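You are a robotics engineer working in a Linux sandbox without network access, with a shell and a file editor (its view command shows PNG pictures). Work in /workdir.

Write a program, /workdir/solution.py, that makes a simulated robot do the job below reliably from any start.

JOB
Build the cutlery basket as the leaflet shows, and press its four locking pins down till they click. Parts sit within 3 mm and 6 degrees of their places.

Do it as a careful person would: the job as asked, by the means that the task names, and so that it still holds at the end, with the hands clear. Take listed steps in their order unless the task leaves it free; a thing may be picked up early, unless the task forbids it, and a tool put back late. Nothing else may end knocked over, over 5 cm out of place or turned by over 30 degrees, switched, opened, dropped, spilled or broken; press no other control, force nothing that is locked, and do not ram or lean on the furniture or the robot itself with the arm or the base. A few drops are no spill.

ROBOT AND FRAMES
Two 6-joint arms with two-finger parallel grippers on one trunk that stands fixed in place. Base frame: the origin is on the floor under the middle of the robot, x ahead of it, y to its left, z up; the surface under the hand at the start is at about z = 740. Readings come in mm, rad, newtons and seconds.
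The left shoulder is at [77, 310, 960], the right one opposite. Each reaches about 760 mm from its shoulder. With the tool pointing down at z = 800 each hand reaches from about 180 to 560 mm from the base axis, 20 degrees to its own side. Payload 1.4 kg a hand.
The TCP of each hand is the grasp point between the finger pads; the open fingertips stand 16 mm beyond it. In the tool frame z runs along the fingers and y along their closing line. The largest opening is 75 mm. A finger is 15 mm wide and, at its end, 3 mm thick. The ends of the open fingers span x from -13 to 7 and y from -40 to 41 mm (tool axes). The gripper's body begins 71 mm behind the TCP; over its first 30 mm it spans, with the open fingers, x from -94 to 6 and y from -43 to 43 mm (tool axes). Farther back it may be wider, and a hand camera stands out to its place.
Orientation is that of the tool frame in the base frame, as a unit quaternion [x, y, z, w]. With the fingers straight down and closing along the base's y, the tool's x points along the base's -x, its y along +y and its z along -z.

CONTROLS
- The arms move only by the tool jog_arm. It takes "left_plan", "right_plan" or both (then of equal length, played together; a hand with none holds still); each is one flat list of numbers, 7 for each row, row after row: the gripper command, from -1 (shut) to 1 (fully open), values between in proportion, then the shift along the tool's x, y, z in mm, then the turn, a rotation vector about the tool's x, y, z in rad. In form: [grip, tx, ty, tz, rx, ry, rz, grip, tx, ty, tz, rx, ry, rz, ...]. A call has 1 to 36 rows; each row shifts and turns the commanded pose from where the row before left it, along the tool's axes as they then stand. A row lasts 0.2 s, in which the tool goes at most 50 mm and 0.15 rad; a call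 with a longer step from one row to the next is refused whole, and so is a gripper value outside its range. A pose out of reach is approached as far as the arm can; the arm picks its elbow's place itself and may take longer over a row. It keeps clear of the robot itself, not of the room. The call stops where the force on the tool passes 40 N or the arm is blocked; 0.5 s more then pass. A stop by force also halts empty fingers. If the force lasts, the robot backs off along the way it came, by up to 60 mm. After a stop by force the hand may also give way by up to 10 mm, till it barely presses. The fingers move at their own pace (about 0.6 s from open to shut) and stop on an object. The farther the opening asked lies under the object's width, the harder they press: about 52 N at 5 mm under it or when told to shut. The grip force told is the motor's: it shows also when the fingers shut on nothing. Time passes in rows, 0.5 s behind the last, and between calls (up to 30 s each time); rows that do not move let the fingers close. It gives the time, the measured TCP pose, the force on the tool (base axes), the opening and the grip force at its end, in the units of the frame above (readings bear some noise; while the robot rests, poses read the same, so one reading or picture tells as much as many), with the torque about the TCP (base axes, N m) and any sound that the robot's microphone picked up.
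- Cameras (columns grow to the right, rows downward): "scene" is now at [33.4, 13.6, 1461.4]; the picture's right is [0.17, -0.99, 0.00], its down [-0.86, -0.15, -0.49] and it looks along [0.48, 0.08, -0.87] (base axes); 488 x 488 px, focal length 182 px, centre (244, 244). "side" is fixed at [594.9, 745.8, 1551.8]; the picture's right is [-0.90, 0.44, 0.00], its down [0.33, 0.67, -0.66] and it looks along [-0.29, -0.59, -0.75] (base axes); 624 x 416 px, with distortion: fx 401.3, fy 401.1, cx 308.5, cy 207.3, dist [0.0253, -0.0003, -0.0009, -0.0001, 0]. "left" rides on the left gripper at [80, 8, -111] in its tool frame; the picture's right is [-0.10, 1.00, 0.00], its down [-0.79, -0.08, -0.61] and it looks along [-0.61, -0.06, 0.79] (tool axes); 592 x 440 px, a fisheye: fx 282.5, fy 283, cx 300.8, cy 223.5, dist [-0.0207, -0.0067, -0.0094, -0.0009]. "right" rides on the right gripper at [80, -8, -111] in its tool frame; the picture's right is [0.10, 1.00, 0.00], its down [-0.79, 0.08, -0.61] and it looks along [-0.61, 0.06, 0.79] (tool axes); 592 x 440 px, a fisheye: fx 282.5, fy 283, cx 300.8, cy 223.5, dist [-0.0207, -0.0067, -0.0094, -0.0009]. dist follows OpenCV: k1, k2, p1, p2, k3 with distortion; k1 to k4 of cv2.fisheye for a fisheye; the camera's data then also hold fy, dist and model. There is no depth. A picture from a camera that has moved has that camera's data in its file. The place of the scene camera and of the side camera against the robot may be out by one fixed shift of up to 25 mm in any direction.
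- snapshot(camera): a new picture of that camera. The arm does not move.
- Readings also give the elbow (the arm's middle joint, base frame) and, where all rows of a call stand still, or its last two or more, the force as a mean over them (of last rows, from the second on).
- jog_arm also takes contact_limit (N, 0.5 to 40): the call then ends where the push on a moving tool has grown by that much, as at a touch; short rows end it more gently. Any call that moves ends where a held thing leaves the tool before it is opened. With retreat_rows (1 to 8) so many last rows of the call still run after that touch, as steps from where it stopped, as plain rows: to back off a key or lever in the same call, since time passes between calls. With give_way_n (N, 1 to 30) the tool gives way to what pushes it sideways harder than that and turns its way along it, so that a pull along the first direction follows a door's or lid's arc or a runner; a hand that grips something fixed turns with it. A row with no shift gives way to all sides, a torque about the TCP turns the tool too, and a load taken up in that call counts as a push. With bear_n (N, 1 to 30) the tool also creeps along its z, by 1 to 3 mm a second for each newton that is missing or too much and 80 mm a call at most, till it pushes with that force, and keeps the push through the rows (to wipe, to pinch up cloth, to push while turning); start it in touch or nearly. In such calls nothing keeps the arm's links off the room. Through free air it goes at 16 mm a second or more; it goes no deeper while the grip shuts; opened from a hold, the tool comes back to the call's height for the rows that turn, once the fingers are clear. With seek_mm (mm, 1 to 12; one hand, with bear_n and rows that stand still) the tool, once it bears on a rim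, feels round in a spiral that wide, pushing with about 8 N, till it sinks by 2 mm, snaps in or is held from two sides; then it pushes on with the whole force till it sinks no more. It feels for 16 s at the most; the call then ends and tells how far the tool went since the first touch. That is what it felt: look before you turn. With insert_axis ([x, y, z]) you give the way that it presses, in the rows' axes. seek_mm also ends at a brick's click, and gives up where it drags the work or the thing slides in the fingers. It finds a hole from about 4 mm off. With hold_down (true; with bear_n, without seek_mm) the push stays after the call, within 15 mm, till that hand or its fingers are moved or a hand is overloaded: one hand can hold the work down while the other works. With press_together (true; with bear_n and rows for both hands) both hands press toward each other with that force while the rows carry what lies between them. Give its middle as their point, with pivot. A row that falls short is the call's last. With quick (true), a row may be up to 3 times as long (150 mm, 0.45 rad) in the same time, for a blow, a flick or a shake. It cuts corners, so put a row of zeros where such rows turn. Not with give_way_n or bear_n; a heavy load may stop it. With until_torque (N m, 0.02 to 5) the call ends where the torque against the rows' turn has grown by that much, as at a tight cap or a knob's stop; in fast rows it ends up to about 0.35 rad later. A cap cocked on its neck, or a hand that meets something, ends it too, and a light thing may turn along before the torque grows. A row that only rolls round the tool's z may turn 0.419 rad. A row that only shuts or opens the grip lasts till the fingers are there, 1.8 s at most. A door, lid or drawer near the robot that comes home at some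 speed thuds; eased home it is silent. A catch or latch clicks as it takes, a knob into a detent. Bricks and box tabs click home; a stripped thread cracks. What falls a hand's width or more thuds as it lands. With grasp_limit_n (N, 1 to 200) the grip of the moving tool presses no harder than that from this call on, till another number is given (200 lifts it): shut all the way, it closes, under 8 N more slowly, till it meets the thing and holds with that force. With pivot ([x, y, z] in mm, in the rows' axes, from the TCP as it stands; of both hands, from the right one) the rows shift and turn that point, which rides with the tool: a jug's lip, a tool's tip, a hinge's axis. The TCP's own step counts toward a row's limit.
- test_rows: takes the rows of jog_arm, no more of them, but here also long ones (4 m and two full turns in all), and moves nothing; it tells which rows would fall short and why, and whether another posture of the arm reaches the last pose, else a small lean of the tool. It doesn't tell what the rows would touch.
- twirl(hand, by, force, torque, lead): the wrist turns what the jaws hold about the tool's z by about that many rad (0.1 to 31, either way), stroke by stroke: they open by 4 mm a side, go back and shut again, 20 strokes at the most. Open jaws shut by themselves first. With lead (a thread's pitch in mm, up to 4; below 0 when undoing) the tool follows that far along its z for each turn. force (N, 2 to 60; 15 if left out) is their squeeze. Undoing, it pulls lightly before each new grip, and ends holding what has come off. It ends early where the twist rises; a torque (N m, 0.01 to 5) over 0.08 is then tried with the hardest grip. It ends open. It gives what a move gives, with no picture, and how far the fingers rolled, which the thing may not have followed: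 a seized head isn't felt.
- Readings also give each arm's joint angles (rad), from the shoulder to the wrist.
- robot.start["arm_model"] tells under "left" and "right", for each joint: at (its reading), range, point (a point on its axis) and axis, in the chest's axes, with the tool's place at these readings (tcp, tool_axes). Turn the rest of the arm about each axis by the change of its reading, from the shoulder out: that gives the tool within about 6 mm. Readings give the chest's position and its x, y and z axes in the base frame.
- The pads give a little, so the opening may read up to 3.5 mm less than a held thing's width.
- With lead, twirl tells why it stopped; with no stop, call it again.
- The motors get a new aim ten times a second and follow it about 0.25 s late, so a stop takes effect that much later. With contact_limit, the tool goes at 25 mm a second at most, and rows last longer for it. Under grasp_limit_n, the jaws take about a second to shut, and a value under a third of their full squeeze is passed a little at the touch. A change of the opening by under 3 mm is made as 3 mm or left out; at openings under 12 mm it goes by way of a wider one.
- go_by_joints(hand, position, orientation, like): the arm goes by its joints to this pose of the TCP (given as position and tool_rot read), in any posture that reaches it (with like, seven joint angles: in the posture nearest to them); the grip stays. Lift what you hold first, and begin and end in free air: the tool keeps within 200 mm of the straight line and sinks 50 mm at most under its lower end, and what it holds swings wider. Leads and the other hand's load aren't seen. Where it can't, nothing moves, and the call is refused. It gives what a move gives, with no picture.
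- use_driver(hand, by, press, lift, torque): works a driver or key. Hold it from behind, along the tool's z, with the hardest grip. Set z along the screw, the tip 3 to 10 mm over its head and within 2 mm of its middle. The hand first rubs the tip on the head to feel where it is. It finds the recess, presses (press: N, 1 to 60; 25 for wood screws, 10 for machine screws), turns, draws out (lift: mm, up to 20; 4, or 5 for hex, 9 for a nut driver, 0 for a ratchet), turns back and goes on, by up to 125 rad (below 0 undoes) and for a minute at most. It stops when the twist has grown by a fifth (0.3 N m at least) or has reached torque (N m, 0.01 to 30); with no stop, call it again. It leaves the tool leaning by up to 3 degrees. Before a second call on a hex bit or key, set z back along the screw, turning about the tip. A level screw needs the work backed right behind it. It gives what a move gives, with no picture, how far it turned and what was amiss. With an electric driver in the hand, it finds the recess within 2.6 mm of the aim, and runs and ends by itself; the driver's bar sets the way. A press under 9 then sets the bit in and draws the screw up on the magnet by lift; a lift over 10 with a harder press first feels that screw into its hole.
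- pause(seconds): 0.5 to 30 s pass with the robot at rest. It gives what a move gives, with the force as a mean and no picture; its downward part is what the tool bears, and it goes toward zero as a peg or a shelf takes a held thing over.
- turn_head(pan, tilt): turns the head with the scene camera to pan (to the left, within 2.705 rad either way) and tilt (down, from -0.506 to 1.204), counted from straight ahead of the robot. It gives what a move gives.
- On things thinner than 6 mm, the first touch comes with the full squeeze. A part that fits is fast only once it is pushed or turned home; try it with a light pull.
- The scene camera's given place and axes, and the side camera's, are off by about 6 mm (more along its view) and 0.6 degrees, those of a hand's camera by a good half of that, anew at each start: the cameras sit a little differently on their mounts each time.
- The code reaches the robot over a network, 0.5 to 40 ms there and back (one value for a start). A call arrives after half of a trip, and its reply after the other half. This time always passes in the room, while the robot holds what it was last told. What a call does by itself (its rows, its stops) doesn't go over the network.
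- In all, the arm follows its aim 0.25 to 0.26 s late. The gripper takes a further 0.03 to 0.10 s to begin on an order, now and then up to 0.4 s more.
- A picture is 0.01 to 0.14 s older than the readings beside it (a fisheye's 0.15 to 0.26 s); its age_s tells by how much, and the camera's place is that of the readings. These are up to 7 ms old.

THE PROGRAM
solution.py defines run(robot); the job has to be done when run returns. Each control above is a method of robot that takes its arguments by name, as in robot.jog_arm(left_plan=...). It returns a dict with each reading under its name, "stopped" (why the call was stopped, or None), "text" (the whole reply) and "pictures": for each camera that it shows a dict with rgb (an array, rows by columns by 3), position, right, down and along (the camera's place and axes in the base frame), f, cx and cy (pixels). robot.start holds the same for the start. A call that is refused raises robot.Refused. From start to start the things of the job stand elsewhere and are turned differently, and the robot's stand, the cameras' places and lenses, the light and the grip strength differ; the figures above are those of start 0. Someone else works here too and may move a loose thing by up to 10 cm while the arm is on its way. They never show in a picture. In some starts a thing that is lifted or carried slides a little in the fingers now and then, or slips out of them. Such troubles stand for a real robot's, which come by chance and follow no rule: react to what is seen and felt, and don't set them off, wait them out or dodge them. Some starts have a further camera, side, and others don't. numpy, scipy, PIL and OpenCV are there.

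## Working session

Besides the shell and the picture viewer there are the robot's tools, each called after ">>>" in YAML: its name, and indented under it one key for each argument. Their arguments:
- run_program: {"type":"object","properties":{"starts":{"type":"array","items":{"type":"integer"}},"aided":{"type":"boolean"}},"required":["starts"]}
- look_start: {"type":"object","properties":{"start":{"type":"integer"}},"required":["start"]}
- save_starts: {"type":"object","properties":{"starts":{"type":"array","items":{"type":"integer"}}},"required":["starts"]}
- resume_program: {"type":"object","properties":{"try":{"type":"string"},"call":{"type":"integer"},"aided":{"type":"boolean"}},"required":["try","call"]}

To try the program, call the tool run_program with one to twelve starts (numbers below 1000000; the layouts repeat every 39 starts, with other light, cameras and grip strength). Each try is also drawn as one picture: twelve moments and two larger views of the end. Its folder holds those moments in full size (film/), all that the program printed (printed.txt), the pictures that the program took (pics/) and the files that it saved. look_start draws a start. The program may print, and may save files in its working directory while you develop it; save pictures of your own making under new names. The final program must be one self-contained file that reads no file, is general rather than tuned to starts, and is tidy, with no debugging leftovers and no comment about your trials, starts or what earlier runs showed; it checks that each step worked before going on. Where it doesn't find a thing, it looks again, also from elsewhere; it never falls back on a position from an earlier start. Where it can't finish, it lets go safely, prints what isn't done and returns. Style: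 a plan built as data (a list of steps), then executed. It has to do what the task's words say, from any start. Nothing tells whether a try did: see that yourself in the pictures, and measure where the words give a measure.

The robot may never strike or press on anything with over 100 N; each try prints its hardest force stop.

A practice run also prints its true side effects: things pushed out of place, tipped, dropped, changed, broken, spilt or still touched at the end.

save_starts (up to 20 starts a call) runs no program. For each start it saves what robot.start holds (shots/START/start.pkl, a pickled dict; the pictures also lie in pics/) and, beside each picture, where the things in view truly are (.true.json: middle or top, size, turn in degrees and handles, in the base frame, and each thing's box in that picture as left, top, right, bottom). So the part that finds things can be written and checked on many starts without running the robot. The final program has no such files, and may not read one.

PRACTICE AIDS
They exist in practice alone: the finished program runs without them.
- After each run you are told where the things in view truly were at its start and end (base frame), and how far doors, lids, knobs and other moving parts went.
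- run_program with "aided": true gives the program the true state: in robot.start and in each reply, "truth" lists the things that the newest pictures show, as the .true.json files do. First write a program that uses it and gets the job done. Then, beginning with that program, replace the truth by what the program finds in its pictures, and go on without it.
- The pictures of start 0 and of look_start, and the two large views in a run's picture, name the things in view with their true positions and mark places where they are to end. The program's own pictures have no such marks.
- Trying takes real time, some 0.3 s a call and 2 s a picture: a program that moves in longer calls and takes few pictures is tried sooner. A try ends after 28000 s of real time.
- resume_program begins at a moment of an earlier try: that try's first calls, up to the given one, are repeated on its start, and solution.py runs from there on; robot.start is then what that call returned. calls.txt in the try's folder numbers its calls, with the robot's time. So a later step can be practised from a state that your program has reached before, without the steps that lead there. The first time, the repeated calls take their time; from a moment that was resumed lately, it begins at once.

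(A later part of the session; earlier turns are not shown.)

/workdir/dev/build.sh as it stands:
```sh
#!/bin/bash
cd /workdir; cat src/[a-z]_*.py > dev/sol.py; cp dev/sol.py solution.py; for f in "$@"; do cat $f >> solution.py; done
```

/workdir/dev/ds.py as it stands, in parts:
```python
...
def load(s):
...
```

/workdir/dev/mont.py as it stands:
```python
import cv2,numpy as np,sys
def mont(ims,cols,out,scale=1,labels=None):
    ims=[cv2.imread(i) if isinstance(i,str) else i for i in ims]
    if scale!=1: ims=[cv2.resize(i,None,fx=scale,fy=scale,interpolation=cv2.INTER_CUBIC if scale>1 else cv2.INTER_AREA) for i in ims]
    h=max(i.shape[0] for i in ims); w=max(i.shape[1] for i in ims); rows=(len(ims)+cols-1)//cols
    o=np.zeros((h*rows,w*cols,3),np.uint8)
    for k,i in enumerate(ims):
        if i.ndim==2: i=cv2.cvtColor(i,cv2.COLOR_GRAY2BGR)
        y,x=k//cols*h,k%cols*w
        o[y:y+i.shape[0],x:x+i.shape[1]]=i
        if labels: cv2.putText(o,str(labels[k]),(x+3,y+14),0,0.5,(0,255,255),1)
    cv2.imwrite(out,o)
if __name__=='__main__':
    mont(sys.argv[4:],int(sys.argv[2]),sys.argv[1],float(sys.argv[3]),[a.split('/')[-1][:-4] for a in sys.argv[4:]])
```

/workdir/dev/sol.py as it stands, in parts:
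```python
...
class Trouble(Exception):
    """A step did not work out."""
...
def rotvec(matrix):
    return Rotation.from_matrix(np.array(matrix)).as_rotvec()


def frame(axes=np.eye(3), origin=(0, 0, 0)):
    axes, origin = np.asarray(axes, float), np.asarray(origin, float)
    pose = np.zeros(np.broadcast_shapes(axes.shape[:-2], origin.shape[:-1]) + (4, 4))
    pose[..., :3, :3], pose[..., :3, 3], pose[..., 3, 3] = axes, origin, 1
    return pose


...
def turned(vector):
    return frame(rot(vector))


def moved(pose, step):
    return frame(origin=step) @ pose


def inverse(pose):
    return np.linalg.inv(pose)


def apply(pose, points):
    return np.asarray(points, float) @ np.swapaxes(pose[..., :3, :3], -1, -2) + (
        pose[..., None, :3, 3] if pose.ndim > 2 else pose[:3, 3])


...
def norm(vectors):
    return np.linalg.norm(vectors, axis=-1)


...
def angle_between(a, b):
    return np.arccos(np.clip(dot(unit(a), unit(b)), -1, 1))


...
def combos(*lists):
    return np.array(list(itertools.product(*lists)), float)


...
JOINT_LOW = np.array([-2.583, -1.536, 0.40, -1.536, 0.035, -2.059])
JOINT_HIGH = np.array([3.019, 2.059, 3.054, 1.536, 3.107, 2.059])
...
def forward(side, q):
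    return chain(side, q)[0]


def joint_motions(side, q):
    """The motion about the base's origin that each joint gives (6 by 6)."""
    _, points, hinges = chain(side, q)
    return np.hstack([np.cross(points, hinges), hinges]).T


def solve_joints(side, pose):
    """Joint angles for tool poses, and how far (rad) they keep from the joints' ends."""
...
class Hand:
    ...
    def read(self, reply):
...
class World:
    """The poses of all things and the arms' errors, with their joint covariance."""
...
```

View /workdir/pics/a.png

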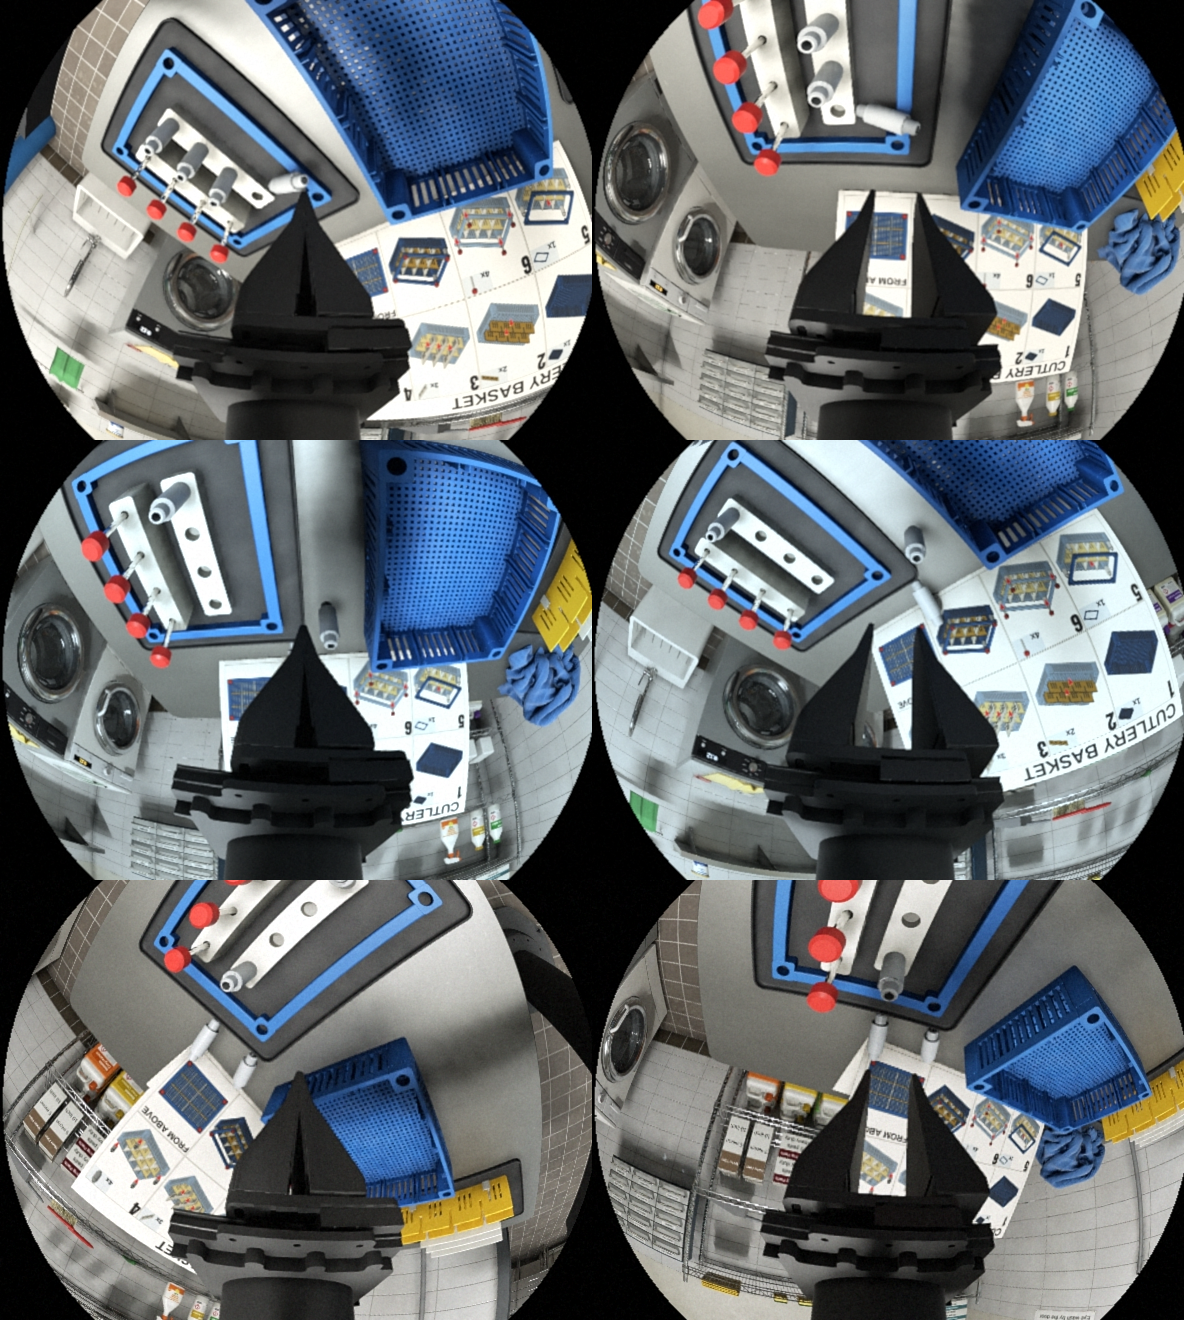

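```bash
cd /workdir; cat > src/f_arm.py <<'E'
# ---------------------------------------------------------------- moving an arm

STIFFNESS = np.array([80, 80, 80, 10, 10, 10]) * 1000.0
FRICTION = np.array([0.009, 0.021, 0.015, 0.013, 0.012, 0.009])
JOINT_SETS = combos(*[(0, 1)] * 6)
WIDEST = 75.0


def strides(poses):
    """The shift and the turn from each pose to the next."""
    steps = inverse(poses[:-1]) @ poses[1:]
    return np.hstack([steps[:, :3, 3], rotvec(steps[:, :3, :3])])


class Arm(Hand):
    """The joints are springs with friction, so each one's aim has to lead it."""

    def __init__(self, robot, side, world):
        super().__init__(side, world, robot.start)
        self.robot, self.gap = robot, WIDEST
        self.lags = np.array([-FRICTION, FRICTION])
        self.aim, self.strain = self.joints.copy(), np.zeros(6)
        self.heard = ""

    def take_in(self, reply):
        for hand in self.world.hands:
            hand.read(reply)
        self.heard += reply["text"]
        self.reply = reply

    def reset_aim(self):
        """Makes the commanded pose a known one."""
        pose = forward(self.side, self.joints)
        self.aim, self.strain = self.joints.copy(), np.zeros(6)
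        self.take_in(self.robot.go_by_joints(hand=self.side, position=pose[:3, 3].tolist(),
                                             orientation=Rotation.from_matrix(pose[:3, :3]).as_quat().tolist(),
                                             like=np.insert(self.joints, 2, 0).tolist()))

    def play(self, aims, rests=1):
        """Sends joint aims as rows."""
        aims = np.vstack([self.aim, np.clip(aims, JOINT_LOW + 0.01, JOINT_HIGH - 0.01)])
        steps = strides(forward(self.side, aims))
        parts = np.ceil(np.maximum(norm(steps[:, :3]) / 40, norm(steps[:, 3:]) / 0.12) + 1e-9).astype(int)
        aims = np.vstack([aims[0], *(np.linspace(a, b, n + 1)[1:] for a, b, n in zip(aims, aims[1:], parts)), *[aims[-1]] * rests])
        rows = np.insert(strides(forward(self.side, aims)), 0, 2 * self.gap / WIDEST - 1, axis=1)
        for first in range(0, len(rows), 36):
            self.take_in(self.robot.jog_arm(**{self.side + "_plan": rows[first:first + 36].ravel().tolist()}))
            if self.reply["stopped"]:
                self.aim, self.strain = self.joints.copy(), np.zeros(6)
                raise Trouble(f"the {self.side} arm was stopped: {self.reply['stopped']}")
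        self.aim = aims[-1]

    def lead(self):
        return self.aim - self.strain - self.joints

    def lag(self, step):
        return np.where(step > 0, self.lags[1], self.lags[0])

    def learn(self, moving, step, rate):
        """The lead that is left after a free move is what friction takes."""
        side, joints = (step > 0).astype(int), np.arange(6)
        self.lags[side, joints] += rate * moving * (self.lead() - self.lags[side, joints])
        self.lags = np.clip(self.lags, [-2.2 * FRICTION, 0.2 * FRICTION], [-0.2 * FRICTION, 2.2 * FRICTION])

    def glide(self, path, pace=35.0):
        """Follows a path of joint angles, starting and ending gently."""
        path = np.vstack([self.joints, path])
        steps = strides(forward(self.side, path))
        done = np.cumsum([0, *np.maximum(norm(steps[:, :3]), 330 * norm(steps[:, 3:])) + 1e-6])
        marks = [0.0]
        while marks[-1] < done[-1]:
            marks.append(marks[-1] + min(pace, 5 + marks[-1], 2.5 + 0.45 * (done[-1] - marks[-1])))
        path = np.transpose([np.interp(marks, done, angles) for angles in path.T])
        lead, aims = self.lead(), []
        for step, joints in zip(np.diff(path, axis=0), path[1:]):
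            lead = lead + np.clip(abs(step) / 0.001 - 0.3, 0, 1) * (self.lag(step) - lead)
            aims.append(joints + lead)
        self.strain = np.zeros(6)
        self.play(aims)

    def miss(self, goal, points):
        """How far points that ride with the tool are from where the goal pose has them."""
        return apply(goal, points) - apply(self.tool(), points)

    def step_to(self, goal, points, force=(0, 0, 0), lever=35.0, free=True):
        """One small move toward a pose, made with as few joints as will do, with a push on the points."""
        tool, motions = self.tool(), joint_motions(self.side, self.joints)
        sways = (motions[:3].T + np.cross(motions[3:].T, apply(tool, points)[:, None])).transpose(0, 2, 1)
        share = 1 / np.sqrt(len(points))
        slopes = np.vstack([share * sways.reshape(-1, 6), lever * motions[3:]])
        errors = np.concatenate([share * self.miss(goal, points).ravel(), lever * rotvec(goal[:3, :3] @ tool[:3, :3].T)])
        normal = JOINT_SETS[:, :, None] * (slopes.T @ slopes) * JOINT_SETS[:, None] + 30 * np.eye(6)
        steps = np.linalg.solve(normal, (JOINT_SETS * (errors @ slopes))[..., None])[..., 0]
        lead = self.lead()
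        bother = JOINT_SETS * np.where(lead / self.lag(steps) > 0.5, 0.01, 0.06)
        step = steps[np.argmin(norm(steps @ slopes.T - errors) ** 2 + bother.sum(1))]
        lag = self.lag(step)
        lead = np.where(step == 0, lead, lag * np.clip(lead / lag, 0.9, 1.6))
        before, self.strain = self.joints, np.asarray(force, float) @ sways.mean(0) / STIFFNESS
        self.play([before + step + lead + self.strain])
        if free:
            gone = (self.joints - before) * np.sign(step)
            self.learn(gone > 0.0006, step, 0.6)
        return step
E
cat > dev/ex4.py <<'E'

import pickle
np.set_printoptions(precision=1,suppress=True,linewidth=200)
def pose(p,yaw=0,pitch=0,roll=0):
    return frame((Rotation.from_euler('z',yaw,degrees=True)*Rotation.from_euler('y',-pitch,degrees=True)*Rotation.from_euler('x',roll,degrees=True)).as_matrix()@np.diag([-1.,1,-1]),p)
def goto(A,T):
    q,m=solve_joints(A.side,T); assert m>.03,(m,q)
    A.glide(np.linspace(A.joints,q,20)[1:])
def run(robot):
    w=World(); R=Arm(robot,'right',w); L=Arm(robot,'left',w); rng=np.random.default_rng(1); LOG=[]
    for A in (R,L):
        q=A.joints.copy(); A.reset_aim(); print(A.reply['text'][:600]); print((A.joints-q)*1000)
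    for T,pts in ((pose([400,-200,950],10,5),[[0,0,90.]]),(pose([540,-150,960],20,25),[[30,0,80.]]),(pose([300,-300,950],60,0),[[-130,0,64.],[130,0,64]])):
        pts=np.array(pts); goto(R,T); print('coarse',R.miss(T,pts),R.lead()*1000)
        for k in range(7):
            G=moved(T,rng.normal(0,1.5,3)-Z*k)@turned(rng.normal(0,.004,3)) if k else T; es=[]
            for it in range(8):
                e=norm(R.miss(G,pts)).max(); es.append(round(float(e),2))
                if e<.35: break
                q=R.joints.copy(); l=R.lead(); s=R.step_to(G,pts); LOG.append((q,l,s,R.aim.copy(),R.joints.copy()))
            print(es,R.lags.ravel()*1000)
        es=[]
        for k in range(12):
            G=moved(G,-3*Z); q=R.joints.copy(); l=R.lead(); s=R.step_to(G,pts); LOG.append((q,l,s,R.aim.copy(),R.joints.copy())); es.append(R.miss(G,pts)[0])
        print(np.array(es).T)
    pickle.dump(LOG,open('log.pkl','wb'))
    goto(R,pose([300,-300,1050],0,5)); P=[]
    for TL in (pose([420,110,950],-20,5),pose([420,110,950],-110,5),pose([420,110,950],70,5)):
        goto(L,pose([420,110,1000],-20,5)); goto(L,TL); tg=apply(TL,[0,0,-110.])
        for cam,d in (([400,-160,1100],0),([230,-110,1130],0),([480,-130,1210],0)):
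            best=None
            for it in range(4000):
                T=pose([0,0,0],rng.uniform(-30,160),rng.uniform(0,90),rng.uniform(-40,40)); T[:3,3]=cam-T[:3,:3]@[80,0,-111]
                q,m=solve_joints('right',T)
                if m<.1 or T[2,3]<930 or T[1,3]>-30: continue
                c=angle_between(tg-cam,T[:3,:3]@[-.1,0,1])+.02*norm(q-R.joints)
                if best is None or c<best[0]: best=c,T
            if best is None: continue
            print(best[0]); goto(R,best[1]); s=robot.snapshot(camera='right'); P.append((R.reply,s['pictures']['right']))
        P.append((R.reply,robot.snapshot(camera='scene')['pictures']['scene']))
        goto(R,pose([300,-300,1050],0,5))
    pickle.dump(P,open('hand.pkl','wb'))
    goto(L,pose([300,400,1000],0,5))
    goto(R,pose([500,-300,1000],0,10)); print(R.reply['right_position'])
    r=robot.jog_arm(right_plan=[1,-30,0,0,0,0,0]*5); print(r['text'])
    r=robot.jog_arm(right_plan=[1,30,0,0,0,0,0]*5); print(r['text'])
E
dev/build.sh dev/ex4.py
```

```text
(no output)
```

>>> run_program:
  starts: [0]

```text
start 0: the program crashed; ended at 170 s after 177 calls; force stops 0; side effects: none; picture: runs/010_start0/film.png
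truly, at the start (base frame, mm): cutlery basket middle [445.0, 51.0, 775.0], turned 177.0 degrees; long divider middle [412.0, 372.0, 782.0], turned -1.0 degrees; long divider middle [411.0, 327.0, 782.0], turned -1.0 degrees; short divider middle [413.0, 507.0, 782.0], turned -1.0 degrees; short divider middle [413.0, 462.0, 782.0], turned -1.0 degrees; short divider middle [412.0, 417.0, 782.0], turned -1.0 degrees; top rail middle [435.0, -240.0, 751.0], turned 0.0 degrees; corner post middle [360.0, -213.0, 784.0], turned -90.0 degrees; corner post middle [547.0, -84.0, 780.0], turned 150.0 degrees; corner post middle [460.0, -213.0, 784.0], turned -90.0 degrees; corner post middle [593.0, -93.0, 775.0], turned -141.0 degrees; locking pin middle [361.0, -269.0, 797.0], turned -90.0 degrees; locking pin middle [410.0, -269.0, 797.0], turned -90.0 degrees; locking pin middle [460.0, -269.0, 797.0], turned -90.0 degrees; locking pin middle [511.0, -267.0, 797.0], turned -90.0 degrees; rail tray middle [435.0, -240.0, 762.0], turned -90.0 degrees
truly, at the end (base frame, mm): cutlery basket middle [445.0, 51.0, 775.0], turned 177.0 degrees; long divider middle [412.0, 372.0, 782.0], turned -1.0 degrees; long divider middle [411.0, 327.0, 782.0], turned -1.0 degrees; short divider middle [413.0, 507.0, 782.0], turned -1.0 degrees; short divider middle [413.0, 462.0, 782.0], turned -1.0 degrees; short divider middle [412.0, 417.0, 782.0], turned -1.0 degrees; top rail middle [435.0, -240.0, 751.0], turned 0.0 degrees; corner post middle [360.0, -213.0, 784.0], turned -90.0 degrees; corner post middle [547.0, -84.0, 780.0], turned 150.0 degrees; corner post middle [460.0, -213.0, 784.0], turned -90.0 degrees; corner post middle [593.0, -93.0, 775.0], turned -141.0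 degrees; locking pin middle [361.0, -269.0, 797.0], turned -90.0 degrees; locking pin middle [410.0, -269.0, 797.0], turned -90.0 degrees; locking pin middle [460.0, -269.0, 797.0], turned -90.0 degrees; locking pin middle [511.0, -267.0, 797.0], turned -90.0 degrees; rail tray middle [435.0, -240.0, 762.0], turned -90.0 degrees
5   9.1  11. ]
[2.0, 1.74, 0.99, 1.29, 0.79, 0.7, 0.44, 1.21] [ -4.1 -24.2  -3.6 -18.9  -7.4  -8.9   6.5  16.5  15.9   5.2   9.4  11. ]
[3.67, 1.28, 2.36, 2.06, 0.52, 0.68, 0.81, 2.76] [ -4.1 -24.2 -17.6 -16.4  -7.4  -8.9   5.7  22.6   9.4   6.5   6.6   9. ]
[7.03, 4.93, 1.07, 0.54, 1.09, 0.99, 0.89, 0.68] [ -4.  -27.8 -17.6 -16.1  -7.4  -8.9   5.7  22.6  11.1   6.5   6.6   9. ]
[4.42, 4.72, 0.8, 0.25] [ -4.  -27.8 -17.6 -17.5  -4.9  -8.9   5.7  22.6  15.2   6.5   6.6   9. ]
[1.96, 0.63, 0.64, 2.62, 0.87, 0.95, 2.25, 2.29] [ -4.  -27.8 -21.7 -14.7  -4.9  -8.9   5.   20.   15.2  10.8   8.4   9. ]
[[ 0.6  0.3  1.3 -0.6  1.6 -0.9  0.4 -0.2 -0.6  0.4 -0.4  1. ]
 [-0.4 -0.5 -0.2 -0.6  0.3 -0.1  0.2  0.   0.   0.1 -0.1  0.1]
 [ 0.3 -0.3  3.  -0.3  0.3 -2.9  1.4  0.4 -0.5  0.6 -0.6  1. ]]
coarse [[ 0.2 -0.3 -4.3]
 [-1.1  0.5 -2.7]] [ -4.  -16.2  15.5   6.    9.8  -2.3]
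[4.34, 2.19, 0.69, 0.76, 2.47, 3.73, 1.98, 2.6] [ -4.  -16.4 -17.1 -13.9  -4.9  -8.    5.6  14.8  10.2   8.4  10.    9.1]
[5.03, 2.7, 1.01, 1.11, 1.16, 1.26, 2.22, 1.79] [ -4.2 -18.3 -13.6 -14.4  -6.   -7.4   6.    9.2  15.   10.1   8.6   9.7]
[3.33, 1.14, 2.5, 1.38, 1.39, 1.07, 0.91, 0.62] [ -2.2 -17.8 -13.6 -14.8  -6.3  -4.3   9.4   9.2  17.3  10.1   9.9  12.1]
[5.66, 2.43, 1.06, 1.66, 1.69, 1.08, 1.73, 0.65] [ -2.2 -15.5 -13.1 -14.1  -4.8  -4.3   7.3  10.5  15.3  10.1  10.4  12.5]
[2.27, 3.08, 0.79, 1.34, 0.52, 0.32] [ -3.6 -15.5 -15.3 -14.1  -4.2  -5.9   7.3   8.9  15.3   6.7   9.8  12.5]
[4.98, 1.57, 0.72, 0.57, 0.79, 0.54, 0.65, 1.11] [ -3.5 -18.1 -15.  -16.3  -4.   -5.1   7.3   9.1  15.3   5.    9.8  10.9]
[4.43, 0.53, 1.47, 0.98, 1.41, 0.32] [ -3.5 -17.  -13.1 -16.1  -4.   -3.3   7.    8.2  14.6   6.6   9.8   9.2]
[[-0.9 -0.4  0.6 -0.5 -0.3  0.6 -0.5  0.8  1.   1.2 -0.4 -0. ]
 [-0.4 -0.   0.2  0.  -0.2  0.1 -0.1 -0.6 -0.6 -0.2  0.8  0.3]
 [-2.3  0.1  0.1 -0.7 -0.8  0.8 -0.4  0.   1.3  0.4 -0.7  0.2]]
Traceback (most recent call last):
  File "solution.py", line 1151, in run
    goto(R,pose([300,-300,1050],0,5)); P=[]
    ~~~~^^^^^^^^^^^^^^^^^^^^^^^^^^^^^
  File "solution.py", line 1131, in goto
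    q,m=solve_joints(A.side,T); assert m>.03,(m,q)
                                       ^^^^^
AssertionError: (np.float64(0.015063095194979947), array([0. , 0. , 1.5, 1.5, 1.6, 0. ]))
```

```bash
cd /workdir; head -50 runs/010_start0/printed.txt | cut -c1-250; python3 - <<'E'
import pickle,numpy as np
np.set_printoptions(precision=1,suppress=True,linewidth=200,formatter={'float':lambda x:f'{x:6.1f}'})
L=pickle.load(open('runs/010_start0/log.pkl','rb'))
print('lead at the start of the step (aim-q0) | moved | lead after')
for q,l,s,a,q1 in L[:45]: print((a-q)*1000,(q1-q)*1000,(a-q1)*1000)
E
```

```text
t: 0.8
left_position: [268.5, 450.7, 997.9]
left_tool_rot: [-0.004, 1.0, 0.0, -0.004]
left_contact_force: [-0.1, -0.1, 0.0]
left_ft_torque: [0.0, 0.02, 0.03]
left_opening: 75.0
left_grasp_force: 0.1
left_joint angles: [-0.538, 0.091, 0.0, 1.66, 1.396, 1.574, -0.531]
left_elbow: [98.0, 322.0, 1222.9]
right_position: [312.7, -112.2, 975.2]
right_tool_rot: [-0.004, 1.0, 0.006, 0.0]
right_contact_force: [0.7, -0.8, -0.2]
right_ft_torque: [-0.03, -0.04, 0.01]
right_opening: 75.0
right_grasp_force: 0.2
right_joint angles: [0.56, 0.298, 0.0, 1.499, 1.337, 1.56, 0.552]
right_elbow: [143.0, -248.0, 121
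[ 0.5  0.4 -0.5  0.1  0.   0.5]
t: 1.5
left_position: [268.5, 450.7, 997.9]
left_tool_rot: [-0.004, 1.0, 0.0, -0.004]
left_contact_force: [-0.3, 0.9, 0.5]
left_ft_torque: [0.02, 0.03, 0.02]
left_opening: 75.0
left_grasp_force: 0.0
left_joint angles: [-0.538, 0.091, 0.0, 1.66, 1.396, 1.574, -0.531]
left_elbow: [98.0, 322.0, 1222.9]
right_position: [312.7, -112.2, 975.2]
right_tool_rot: [-0.004, 1.0, 0.006, 0.0]
right_contact_force: [-0.3, -0.3, -1.0]
right_ft_torque: [0.02, -0.01, -0.02]
right_opening: 75.0
right_grasp_force: 0.0
right_joint angles: [0.56, 0.298, 0.0, 1.499, 1.337, 1.56, 0.552]
right_elbow: [143.0, -248.0, 12
[0. 0. 0. 0. 0. 0.]
coarse [[-0.2  2.6  2.8]] [ -6.   18.4 -22.7  -6.    6.7  -7.9]
[3.81, 2.15, 1.84, 0.72, 0.79, 0.79, 1.7, 1.05] [ -7.7 -25.5 -15.1 -16.4 -11.7 -10.1   8.1  17.7  17.9  15.9  10.3   9. ]
[2.72, 0.24] [ -7.7 -23.5 -15.1 -14.1 -11.7 -10.1   7.   17.7  17.9  15.9  10.3   8.6]
[1.67, 0.95, 1.61, 1.53, 0.86, 0.41, 3.45, 4.5] [ -7.7 -21.  -21.1 -13.5 -11.7 -10.1   5.2  19.8   7.3  15.8   8.2   7.8]
[3.38, 1.18, 3.98, 0.78, 1.32, 0.29] [ -7.8 -20.7 -21.1 -12.4 -10.   -9.9   5.2  16.6   8.8  15.8   8.2   7.8]
[0.84, 0.37, 0.47, 0.52, 0.67, 1.45, 0.6, 0.32] [ -7.  -20.1 -22.1 -11.   -8.7  -9.9   5.2  22.8  11.   14.6   8.2   7.8]
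[3.78, 1.58, 0.67, 0.34] [ -6.9 -25.7 -22.1 -15.   -8.7  -9.    5.2  22.8  16.1  14.6   8.2   7.8]
[7.48, 3.8, 0.69, 0.7, 0.65, 0.56, 0.51, 0.46] [ -6.9 -25.7 -13.9 -15.   -8.7  -9.    5.6  15.9  16.1  13.   10.5  11. ]
[[ 0.9 -0.1  0.9 -0.1  1.3 -0.1 -0.7  0.9 -0.3 -0.3 -0.4  0.6]
 [-0.1 -0.4 -0.1 -0.5  0.9  0.6 -0.9  0.1 -0.3 -0.3 -0.4 -0.3]
 [-0.7  0.6  1.2 -0.8  2.1  0.5 -1.4  0.2 -0.4 -0.7 -0.8  0.8]]
coarse [[-0.1  1.6  0.5]] [  8.4  16.9  -8.7 -18.5  -8.6  -8.4]
[1.7, 1.18, 2.97, 1.81, 2.11, 2.23, 1.15, 1.92] [ -4.  -21.3  -3.6  -9.9  -8.7  -8.9   6.5  16.5   3.    4.5   9.1  11. ]
[4.82, 2.97, 5.49, 0.34] [ -4.1 -25.4  -3.6 -18.3  -9.1  -8.9   6.5  16.5  13.4   4.5   9.1  11. ]
lead at the start of the step (aim-q0) | moved | lead after
[  -6.0   18.4  -33.9   21.7  -20.5   -7.9] [  -1.3    3.8  -19.9   12.1   -9.1   -1.3] [  -4.6   14.6  -14.0    9.5  -11.4   -6.5]
[  -4.6   21.4  -14.0   14.6  -14.0   -6.5] [   0.1   -0.8    1.2   -0.4   -2.0    0.1] [  -4.7   22.3  -15.2   15.0  -12.0   -6.6]
[  -4.7   24.7  -15.2   19.1  -12.6   -6.6] [   0.5    5.7   -1.7    5.0   -1.0    0.4] [  -5.2   19.0  -13.4   14.1  -11.6   -7.1]
[  -8.8   19.0  -16.1   16.7  -11.6   -7.1] [  -1.9    0.5   -0.7    0.2    0.1    1.1] [  -6.9   18.5  -15.4   16.5  -11.7   -8.1]
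[  -6.9   18.5  -18.0   19.4  -13.7  -11.6] [   0.0    0.0    0.0    0.0    0.0    0.0] [  -6.9   18.5  -18.0   19.4  -13.7  -11.6]
[  -6.9   18.5  -20.6   22.3  -15.8  -15.1] [  -1.3   -0.0    0.6    4.4   -4.1   -4.3] [  -5.6   18.6  -21.1   17.9  -11.7  -10.8]
[  -5.6   19.8  -26.1   17.9  -11.7  -10.8] [  -0.4    3.5  -10.9    7.4   -0.0   -0.4] [  -5.2   16.3  -15.2   10.4  -11.6  -10.4]
[  13.8  -31.4   33.5  -30.5   18.3  -10.4] [   6.2   -2.8   13.6  -11.9    9.1   -0.8] [   7.6  -28.6   19.8  -18.6    9.2   -9.7]
[  11.3  -32.2   19.8  -22.4    9.2   18.5] [   5.1  -10.0    7.9   -9.9    2.0   10.1] [   6.2  -22.2   11.9  -12.5    7.2    8.3]
[   6.2  -25.4   25.2  -17.8   11.4    8.3] [   0.7   -4.0   12.2   -6.2    0.9   -1.3] [   5.5  -21.4   13.0  -11.6   10.5    9.7]
[   5.5  -22.8   13.0  -13.1   13.2   13.4] [   0.1   -1.2    3.7   -1.5    4.0    6.1] [   5.4  -21.6    9.3  -11.6    9.1    7.3]
[   6.9  -24.6    9.3  -14.4    9.1    7.3] [   1.0    0.1   -0.5    0.5    0.1    4.0] [   5.9  -24.7    9.9  -14.9    9.1    3.4]
[   5.9  -27.3    9.9  -17.7   10.1    3.4] [   0.6   -6.9    2.6   -3.7    3.0   -0.4] [   5.3  -20.5    7.3  -14.0    7.2    3.8]
[   6.5   18.3    7.3  -15.2    7.2    3.8] [   2.0    2.2   -0.8   -1.5    2.0   -0.0] [   4.5   16.0    8.1  -13.7    5.2    3.8]
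[   4.5   16.0   14.5  -13.7    5.2    3.8] [   0.3    1.1   12.3   -8.5    0.0    0.3] [   4.2   14.9    2.1   -5.2    5.1    3.5]
[   4.2   17.6  -30.1   27.1    5.1    3.5] [   0.4   -2.0    0.7    7.4    0.0    0.4] [   3.8   19.6  -30.8   19.7    5.1    3.1]
[   3.8   24.4  -41.6   25.3    8.0    3.1] [  -0.4    2.6  -16.6   11.0   -0.0   -0.4] [   4.1   21.9  -25.1   14.3    8.0    3.4]
[ -13.9   30.1  -25.1  -18.7  -17.7  -20.9] [  -6.1   15.6  -12.1    1.5   -8.9  -11.1] [  -7.8   14.5  -13.0  -20.1   -8.8   -9.8]
[ -10.0  -30.2   24.1  -32.5   -8.8   -9.8] [  -1.7   -8.4   13.3  -20.9   -0.0   -0.7] [  -8.3  -21.8   10.7  -11.6   -8.8   -9.1]
[  -8.7  -32.3   25.4  -11.6   -8.8   -9.1] [  -1.0  -10.4   16.9   -3.5   -0.1   -1.0] [  -7.7  -21.9    8.5   -8.1   -8.7   -8.1]
[  -7.7  -25.1   10.5   -8.1   -9.8   -8.1] [   0.3   -5.2    0.5   -0.3    0.0    0.3] [  -7.9  -20.0   10.1   -7.7   -9.9   -8.3]
[  -7.9  -20.0   14.2  -12.8  -10.4   -8.3] [   0.1    2.0    0.2    1.7    0.0    0.1] [  -8.0  -22.0   13.9  -14.5  -10.4   -8.4]
[ -10.2  -22.0   16.3  -15.3  -14.8   -8.4] [  -3.8   -0.2    3.8   -1.5   -7.0   -1.8] [  -6.4  -21.8   12.5  -13.8   -7.8   -6.7]
[  -6.4  -22.4   12.5  -14.3   -7.8   -6.7] [  -0.1   -0.3    0.4   -0.1   -1.0   -0.1] [  -6.3  -22.2   12.1  -14.2   -6.8   -6.5]
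[  -7.0  -22.8   12.1  -14.9   -6.8   -6.5] [  -0.3   -0.1    0.5   -0.4   -0.0   -0.3] [  -6.7  -22.8   11.6  -14.4   -6.8   -6.3]
[  -7.1  -23.7   11.6  -15.1   -6.8   -6.3] [   0.1   -4.0    3.6   -5.5    1.0    0.1] [  -7.1  -19.7    8.0   -9.6   -7.8   -6.4]
[  -7.1   29.5  -38.3   31.9   -7.8   -6.4] [  -0.8    6.0  -13.4   14.4   -0.9    1.2] [  -6.4   23.4  -24.8   17.5   -6.9   -7.6]
[  -6.4   33.4  -32.7   22.3   -6.9   -7.6] [   0.1   11.2  -11.4    9.2    0.0    0.1] [  -6.5   22.2  -21.3   13.1   -6.9   -7.7]
[  -6.5   24.9  -23.2   13.1   -6.9   -7.7] [  -0.8    1.3   -1.0   -0.3   -2.1   -0.8] [  -5.7   23.5  -22.1   13.4   -4.8   -6.9]
[ -10.3  -34.1   38.5  -25.6   -4.8  -15.7] [  -3.3   -7.3   22.3  -10.0   -0.0   -7.3] [  -6.9  -26.8   16.1  -15.6   -4.8   -8.3]
[  -7.5  -37.3   24.7  -23.2   -4.8   -8.3] [  -0.4  -10.6    6.7   -7.1   -0.0   -0.4] [  -7.1  -26.8   18.0  -16.1   -4.8   -8.0]
[  -7.1  -26.8   19.9  -16.6   -4.8   -8.0] [  -0.7   -2.3    4.0   -1.7   -0.1   -0.7] [  -6.4  -24.5   15.9  -14.9   -4.7   -7.3]
[  10.8   44.4  -47.5  -14.9   23.1   15.8] [   4.9   36.5  -37.5   -3.0   10.0    4.9] [   5.9    7.9  -10.0  -11.9   13.1   10.9]
[   5.9    7.9  -21.2   30.4   17.2   14.0] [   1.0   -0.1   -9.4   18.5    7.1    1.0] [   4.9    8.1  -11.8   11.9   10.1   12.9]
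[   6.0   13.8  -11.8   11.9   10.1   16.5] [  -0.1    0.0    0.1    1.8   -0.0    5.9] [   6.1   13.8  -11.9   10.1   10.1   10.6]
[   6.8   16.5  -14.2   10.1   10.1   10.6] [  -0.1    0.4   -0.6    0.2   -0.0   -0.1] [   6.9   16.1  -13.6    9.9   10.1   10.7]
[   7.7   18.7  -15.5    9.9   10.1   10.7] [   0.4    0.2   -0.3    0.1    0.0    1.4] [   7.3   18.5  -15.3    9.8   10.1    9.3]
[   7.6   20.9  -17.0    9.8   10.1    9.3] [   0.2    3.6   -2.5    1.9    0.0    0.2] [   7.5   17.3  -14.4    7.9   10.1    9.1]
[   7.5   17.7  -16.0    7.9   10.1    9.1] [   0.4    0.1   -0.5    0.4   -0.1   -1.6] [   7.1   17.6  -15.5    7.5   10.2   10.7]
[   7.1   18.4  -17.0    7.5   10.2   10.7] [  -0.1    0.4   -0.6    0.2   -0.0   -0.1] [   7.1   18.0  -16.4    7.3   10.2   10.8]
[   7.1   18.0   26.0  -26.5   10.2   10.8] [   0.8   -0.2    9.2   -7.9    0.1    0.8] [   6.3   18.2   16.8  -18.6   10.1    9.9]
[   6.3   18.2   31.3  -36.4   11.6    9.9] [  -0.1    3.0   12.6  -17.6   -0.0   -0.1] [   6.4   15.3   18.7  -18.9   11.6   10.1]
[   6.4   15.3   28.3  -28.4   12.8   10.1] [  -0.1   -1.6   16.7  -14.1   -0.0   -0.1] [   6.5   16.8   11.6  -14.3   12.8   10.2]
[   6.5   16.8   19.7  -24.3   13.9   10.2] [   0.4    1.9    1.0   -4.9    0.0    0.4] [   6.1   14.9   18.7  -19.4   13.9    9.7]
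[   6.1   14.9   33.9  -35.0   15.6    9.7] [   2.2   -1.7   26.2  -22.5    7.0    0.2] [   3.9   16.6    7.8  -12.5    8.6    9.6]
```

```bash
cd /workdir; cat > dev/ex4.py <<'E'

import pickle
np.set_printoptions(precision=1,suppress=True,linewidth=200)
def pose(p,yaw=0,pitch=0,roll=0):
    return frame((Rotation.from_euler('z',yaw,degrees=True)*Rotation.from_euler('y',-pitch,degrees=True)*Rotation.from_euler('x',roll,degrees=True)).as_matrix()@np.diag([-1.,1,-1]),p)
def goto(A,T):
    q,m=solve_joints(A.side,T); assert m>.03,(m,q)
    A.glide(np.linspace(A.joints,q,20)[1:])
def run(robot):
    w=World(); R=Arm(robot,'right',w); L=Arm(robot,'left',w); rng=np.random.default_rng(1); LOG=[]
    for A in (R,L): A.reset_aim()
    for T,pts in ((pose([400,-200,950],10,5),[[0,0,90.]]),(pose([540,-150,960],20,25),[[30,0,80.]]),(pose([300,-300,950],60,0),[[-130,0,64.],[130,0,64]])):
        pts=np.array(pts); goto(R,T)
        q0=solve_joints('right',T)[0]; back=solve_joints('right',moved(T,20*Z))[0]-q0; print('back',back*1000)
        least=np.array([.012,.02,.025,.025,.02,.02])
        opts=np.where(abs(back)<least,(2*JOINT_SETS-1)*least,back)
        dev=norm((apply(forward('right',q0+opts),pts)-apply(T,pts)-20*Z)).max(1); back=opts[dev.argmin()]; print('back',back*1000,dev.min())
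        for name,prof in (('jump',[0]),('3rows',[.67,.33,0]),('6rows',np.linspace(1,0,7)[1:]),('ease',[.7,.4,.2,.08,0])):
            off=-np.sign(back)*FRICTION; es=[]
            for it in range(7):
                G=moved(T,rng.normal(0,.5,3)); q=solve_joints('right',G)[0]
                a0=q+back+np.sign(back)*FRICTION
                R.play([a0,a0]+[q+back*s+off for s in prof],rests=1)
                es.append(R.miss(G,pts)[0]); off=off+(1 if it==0 else .6)*(q-R.joints); LOG.append((name,q,R.aim,R.joints.copy()))
            print(name,off*1000); print(np.array(es).T)
    pickle.dump(LOG,open('log.pkl','wb'))
    goto(R,pose([300,-300,1020],0,15)); P=[]
    for TL in (pose([420,110,950],-20,5),pose([420,110,950],-110,5),pose([420,110,950],70,5)):
        goto(L,pose([420,110,970],-20,15)); goto(L,TL); tg=apply(TL,[0,0,-110.])
        for cam,d in (([400,-160,1100],0),([230,-110,1130],0),([480,-130,1210],0)):
            best=None
            for it in range(3000):
                T=pose([0,0,0],rng.uniform(-30,160),rng.uniform(0,90),rng.uniform(-40,40)); T[:3,3]=cam-T[:3,:3]@[80,0,-111]
                q,m=solve_joints('right',T)
                if m<.1 or T[2,3]<930 or T[1,3]>-30: continue
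                c=angle_between(tg-cam,T[:3,:3]@[-.1,0,1])+.02*norm(q-R.joints)
                if best is None or c<best[0]: best=c,T
            if best is None: continue
            print(best[0]); goto(R,best[1]); s=robot.snapshot(camera='right'); P.append((R.reply,s['pictures']['right']))
        P.append((R.reply,robot.snapshot(camera='scene')['pictures']['scene']))
        pickle.dump(P,open('hand.pkl','wb'))
        goto(R,pose([300,-300,1020],0,15))
    goto(L,pose([300,400,1000],0,15))
    goto(R,pose([500,-300,1000],0,10)); print(R.reply['right_position'])
    r=robot.jog_arm(right_plan=[1,-30,0,0,0,0,0]*5); print({k:v for k,v in r.items() if k in('stopped','right_position')},r['text'][-500:])
    r=robot.jog_arm(right_plan=[1,30,0,0,0,0,0]*5); print({k:v for k,v in r.items() if k in('stopped','right_position')},r['text'][-500:])
E
dev/build.sh dev/ex4.py
```

```text
(no output)
```

>>> run_program:
  starts: [0]
  aided: true

```text
start 0: the program crashed; ended at 266 s after 121 calls; force stops 0; side effects: none; picture: runs/011_start0/film.png
truly, at the start (base frame, mm): cutlery basket middle [445.0, 51.0, 775.0], turned 177.0 degrees; long divider middle [412.0, 372.0, 782.0], turned -1.0 degrees; long divider middle [411.0, 327.0, 782.0], turned -1.0 degrees; short divider middle [413.0, 507.0, 782.0], turned -1.0 degrees; short divider middle [413.0, 462.0, 782.0], turned -1.0 degrees; short divider middle [412.0, 417.0, 782.0], turned -1.0 degrees; top rail middle [435.0, -240.0, 751.0], turned 0.0 degrees; corner post middle [360.0, -213.0, 784.0], turned -90.0 degrees; corner post middle [547.0, -84.0, 780.0], turned 150.0 degrees; corner post middle [460.0, -213.0, 784.0], turned -90.0 degrees; corner post middle [593.0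, -93.0, 775.0], turned -141.0 degrees; locking pin middle [361.0, -269.0, 797.0], turned -90.0 degrees; locking pin middle [410.0, -269.0, 797.0], turned -90.0 degrees; locking pin middle [460.0, -269.0, 797.0], turned -90.0 degrees; locking pin middle [511.0, -267.0, 797.0], turned -90.0 degrees; rail tray middle [435.0, -240.0, 762.0], turned -90.0 degrees
truly, at the end (base frame, mm): cutlery basket middle [445.0, 51.0, 775.0], turned 177.0 degrees; long divider middle [412.0, 372.0, 782.0], turned -1.0 degrees; long divider middle [411.0, 327.0, 782.0], turned -1.0 degrees; short divider middle [413.0, 507.0, 782.0], turned -1.0 degrees; short divider middle [413.0, 462.0, 782.0], turned -1.0 degrees; short divider middle [412.0, 417.0, 782.0], turned -1.0 degrees; top rail middle [435.0, -240.0, 751.0], turned 0.0 degrees; corner post middle [360.0, -213.0, 784.0], turned -90.0 degrees; corner post middle [547.0, -84.0, 780.0], turned 150.0 degrees; corner post middle [460.0, -213.0, 784.0], turned -90.0 degrees; corner post middle [593.0, -93.0, 775.0], turned -141.0 degrees; locking pin middle [361.0, -269.0, 797.0], turned -90.0 degrees; locking pin middle [410.0, -269.0, 797.0], turned -90.0 degrees; locking pin middle [460.0, -269.0, 797.0], turned -90.0 degrees; locking pin middle [511.0, -267.0, 797.0], turned -90.0 degrees; divider tray middle [412.0, 417.0, 752.0], turned -91.0 degrees
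[ 0.8 -0.2 -0.1 -0.4  0.1 -0.1 -0.1]]
ease [  5.7 -25.   19.  -15.9   9.3   7.2]
[[ 1.8 -0.9 -0.3 -0.3 -0.7  0.1 -0.6]
 [-1.2  0.9 -0.4  0.4  1.1 -0.1 -0.8]
 [ 0.4  0.1 -0.7  0.4 -0.6  1.1 -0.4]]
back [   0.    23.3 -120.5   97.2    0.     0. ]
back [  12.    23.3 -120.5   97.2   20.   -20. ] 0.30505944974254084
jump [ -8.5 -25.5   8.2 -17.9 -14.6  12.3]
[[ 2.5  1.3 -0.2  0.7  1.3  0.7 -2. ]
 [ 1.4  1.4  0.5  1.2 -0.2  0.3 -1.7]
 [ 5.8  1.7 -1.5  1.1  0.3  0.7 -4.2]]
3rows [ -7.3 -26.   13.6 -16.2 -11.4   7.1]
[[ 3.1 -0.6 -0.8  0.4 -0.2  0.3 -1.4]
 [ 2.3 -0.2  1.  -1.5 -1.7  0.3  0.1]
 [ 4.6  0.1 -1.5  0.2 -2.1  2.4 -1.6]]
6rows [ -8.4 -18.9   0.1  -5.8 -12.3  10.4]
[[ 0.9  0.2 -0.1  0.5 -0.7  0.5  0.8]
 [ 1.1  1.  -0.8  0.5 -1.2 -0.   0.4]
 [ 1.4  2.1 -1.1  2.3 -2.2  1.9  0. ]]
ease [ -9.7 -22.5  11.3 -12.6 -13.3  11.3]
[[ 1.1 -0.5  0.1  0.2  1.1 -0.3 -0.8]
 [ 0.6 -0.2  0.7 -1.1  0.1  0.4 -0. ]
 [ 2.7 -0.2  1.1  1.   0.2 -0.3 -3.1]]
back [  0.   -7.2 -72.7  79.8   0.    0. ]
back [ 12.  -20.  -72.7  79.8  20.   20. ] 4.508820357657861
jump [ -5.3  12.2   7.9 -12.6 -12.5  -8. ]
[[ 1.1  1.9  0.8  1.6 -0.3 -0.6 -0.9]
 [ 1.7 -1.6  0.1 -0.   0.5 -1.6  2.5]
 [ 4.2  1.6 -0.5 -0.6  0.3  1.9 -1.7]]
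3rows [-10.4  16.    9.8  -8.9 -13.9  -8.3]
[[ 0.8  0.6 -2.9  0.5  1.3  0.3  0.5]
 [ 0.2  0.6  0.2  0.6  0.4 -1.5 -0.5]
 [ 2.2  2.2 -2.5 -0.3  2.   0.1 -0.3]]
6rows [ -7.7  14.4  10.4  -6.5 -12.3  -3. ]
[[ 1.  -1.  -0.2 -0.5 -0.   0.8 -0.1]
 [ 0.4 -0.   0.5  0.3 -0.9 -0.3  0. ]
 [ 3.5 -0.8 -0.3  0.3 -0.5  1.  -0.5]]
ease [ -4.1  13.6  13.5  -9.9 -13.7  -0. ]
[[-0.4  1.   0.6 -0.1 -0.2 -0.3 -0. ]
 [-0.2  0.8  0.1  0.5  1.  -0.1  0.5]
 [ 3.6 -0.9 -0.3 -0.5  0.3  0.2 -0.2]]
0.04902960362805492
0.16212546044307297
0.6315938519762787
0.053750494137368876
0.18711836248913766
0.5716952977267512
0.04037270083739296
0.10503863439050319
0.5933088170706179
Traceback (most recent call last):
  File "solution.py", line 1168, in run
    goto(R,pose([500,-300,1000],0,10)); print(R.reply['right_position'])
    ~~~~^^^^^^^^^^^^^^^^^^^^^^^^^^^^^^
  File "solution.py", line 1131, in goto
    q,m=solve_joints(A.side,T); assert m>.03,(m,q)
                                       ^^^^^
AssertionError: (np.float64(-0.0351232599844975), array([ 0. ,  0.8,  0.6,  1.6,  1.6, -0. ]))
```

```bash
cd /workdir; cat runs/011_start0/printed.txt | cut -c1-300 | head -56
```

```text
back [  0.    0.3 -79.8  79.4   0.    0. ]
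back [-12.   20.  -79.8  79.4 -20.  -20. ] 6.848389727552784
jump [  6.4 -24.1  13.1 -19.6  12.5   9.5]
[[ 2.9  0.5  0.5  0.7 -1.2  0.4 -0. ]
 [ 0.5  0.7 -0.6 -1.2  0.2  0.1 -0.2]
 [ 1.2  1.1  0.3 -0.  -0.5 -0.5 -0.1]]
3rows [  6.9 -25.   17.1 -16.7  12.2   8.3]
[[ 1.8 -0.  -0.5  0.4 -1.5  0.6 -0. ]
 [ 0.1 -0.6 -0.4 -0.2 -0.4 -0.3  0.8]
 [ 0.8  0.9 -0.1 -0.4  0.2 -0.2 -0.4]]
6rows [  9.  -22.5  15.9 -17.2  13.5  12.6]
[[ 1.5 -0.4 -0.5  0.2 -0.4  0.5  0.3]
 [ 0.4 -0.3 -0.3 -0.2 -0.6  0.3  0.8]
 [ 0.8 -0.2 -0.1 -0.4  0.1 -0.1 -0.1]]
ease [  5.7 -25.   19.  -15.9   9.3   7.2]
[[ 1.8 -0.9 -0.3 -0.3 -0.7  0.1 -0.6]
 [-1.2  0.9 -0.4  0.4  1.1 -0.1 -0.8]
 [ 0.4  0.1 -0.7  0.4 -0.6  1.1 -0.4]]
back [   0.    23.3 -120.5   97.2    0.     0. ]
back [  12.    23.3 -120.5   97.2   20.   -20. ] 0.30505944974254084
jump [ -8.5 -25.5   8.2 -17.9 -14.6  12.3]
[[ 2.5  1.3 -0.2  0.7  1.3  0.7 -2. ]
 [ 1.4  1.4  0.5  1.2 -0.2  0.3 -1.7]
 [ 5.8  1.7 -1.5  1.1  0.3  0.7 -4.2]]
3rows [ -7.3 -26.   13.6 -16.2 -11.4   7.1]
[[ 3.1 -0.6 -0.8  0.4 -0.2  0.3 -1.4]
 [ 2.3 -0.2  1.  -1.5 -1.7  0.3  0.1]
 [ 4.6  0.1 -1.5  0.2 -2.1  2.4 -1.6]]
6rows [ -8.4 -18.9   0.1  -5.8 -12.3  10.4]
[[ 0.9  0.2 -0.1  0.5 -0.7  0.5  0.8]
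 [ 1.1  1.  -0.8  0.5 -1.2 -0.   0.4]
 [ 1.4  2.1 -1.1  2.3 -2.2  1.9  0. ]]
ease [ -9.7 -22.5  11.3 -12.6 -13.3  11.3]
[[ 1.1 -0.5  0.1  0.2  1.1 -0.3 -0.8]
 [ 0.6 -0.2  0.7 -1.1  0.1  0.4 -0. ]
 [ 2.7 -0.2  1.1  1.   0.2 -0.3 -3.1]]
back [  0.   -7.2 -72.7  79.8   0.    0. ]
back [ 12.  -20.  -72.7  79.8  20.   20. ] 4.508820357657861
jump [ -5.3  12.2   7.9 -12.6 -12.5  -8. ]
[[ 1.1  1.9  0.8  1.6 -0.3 -0.6 -0.9]
 [ 1.7 -1.6  0.1 -0.   0.5 -1.6  2.5]
 [ 4.2  1.6 -0.5 -0.6  0.3  1.9 -1.7]]
3rows [-10.4  16.    9.8  -8.9 -13.9  -8.3]
[[ 0.8  0.6 -2.9  0.5  1.3  0.3  0.5]
 [ 0.2  0.6  0.2  0.6  0.4 -1.5 -0.5]
 [ 2.2  2.2 -2.5 -0.3  2.   0.1 -0.3]]
6rows [ -7.7  14.4  10.4  -6.5 -12.3  -3. ]
[[ 1.  -1.  -0.2 -0.5 -0.   0.8 -0.1]
 [ 0.4 -0.   0.5  0.3 -0.9 -0.3  0. ]
 [ 3.5 -0.8 -0.3  0.3 -0.5  1.  -0.5]]
ease [ -4.1  13.6  13.5  -9.9 -13.7  -0. ]
[[-0.4  1.   0.6 -0.1 -0.2 -0.3 -0. ]
 [-0.2  0.8  0.1  0.5  1.  -0.1  0.5]
 [ 3.6 -0.9 -0.3 -0.5  0.3  0.2 -0.2]]
0.04902960362805492
0.16212546044307297
```

```bash
cd /workdir/dev; python3 - <<'E'
from ds import *
P=pickle.load(open('/workdir/runs/011_start0/hand.pkl','rb'))
ims=[(255*(p['rgb'][:300,130:470,::-1]/255)**.6).astype('u1') for i,(r,p) in enumerate(P) if i%4<2]
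mont(ims,3,'/workdir/pics/a.png',1.5)
E
```

```text
(no output)
```

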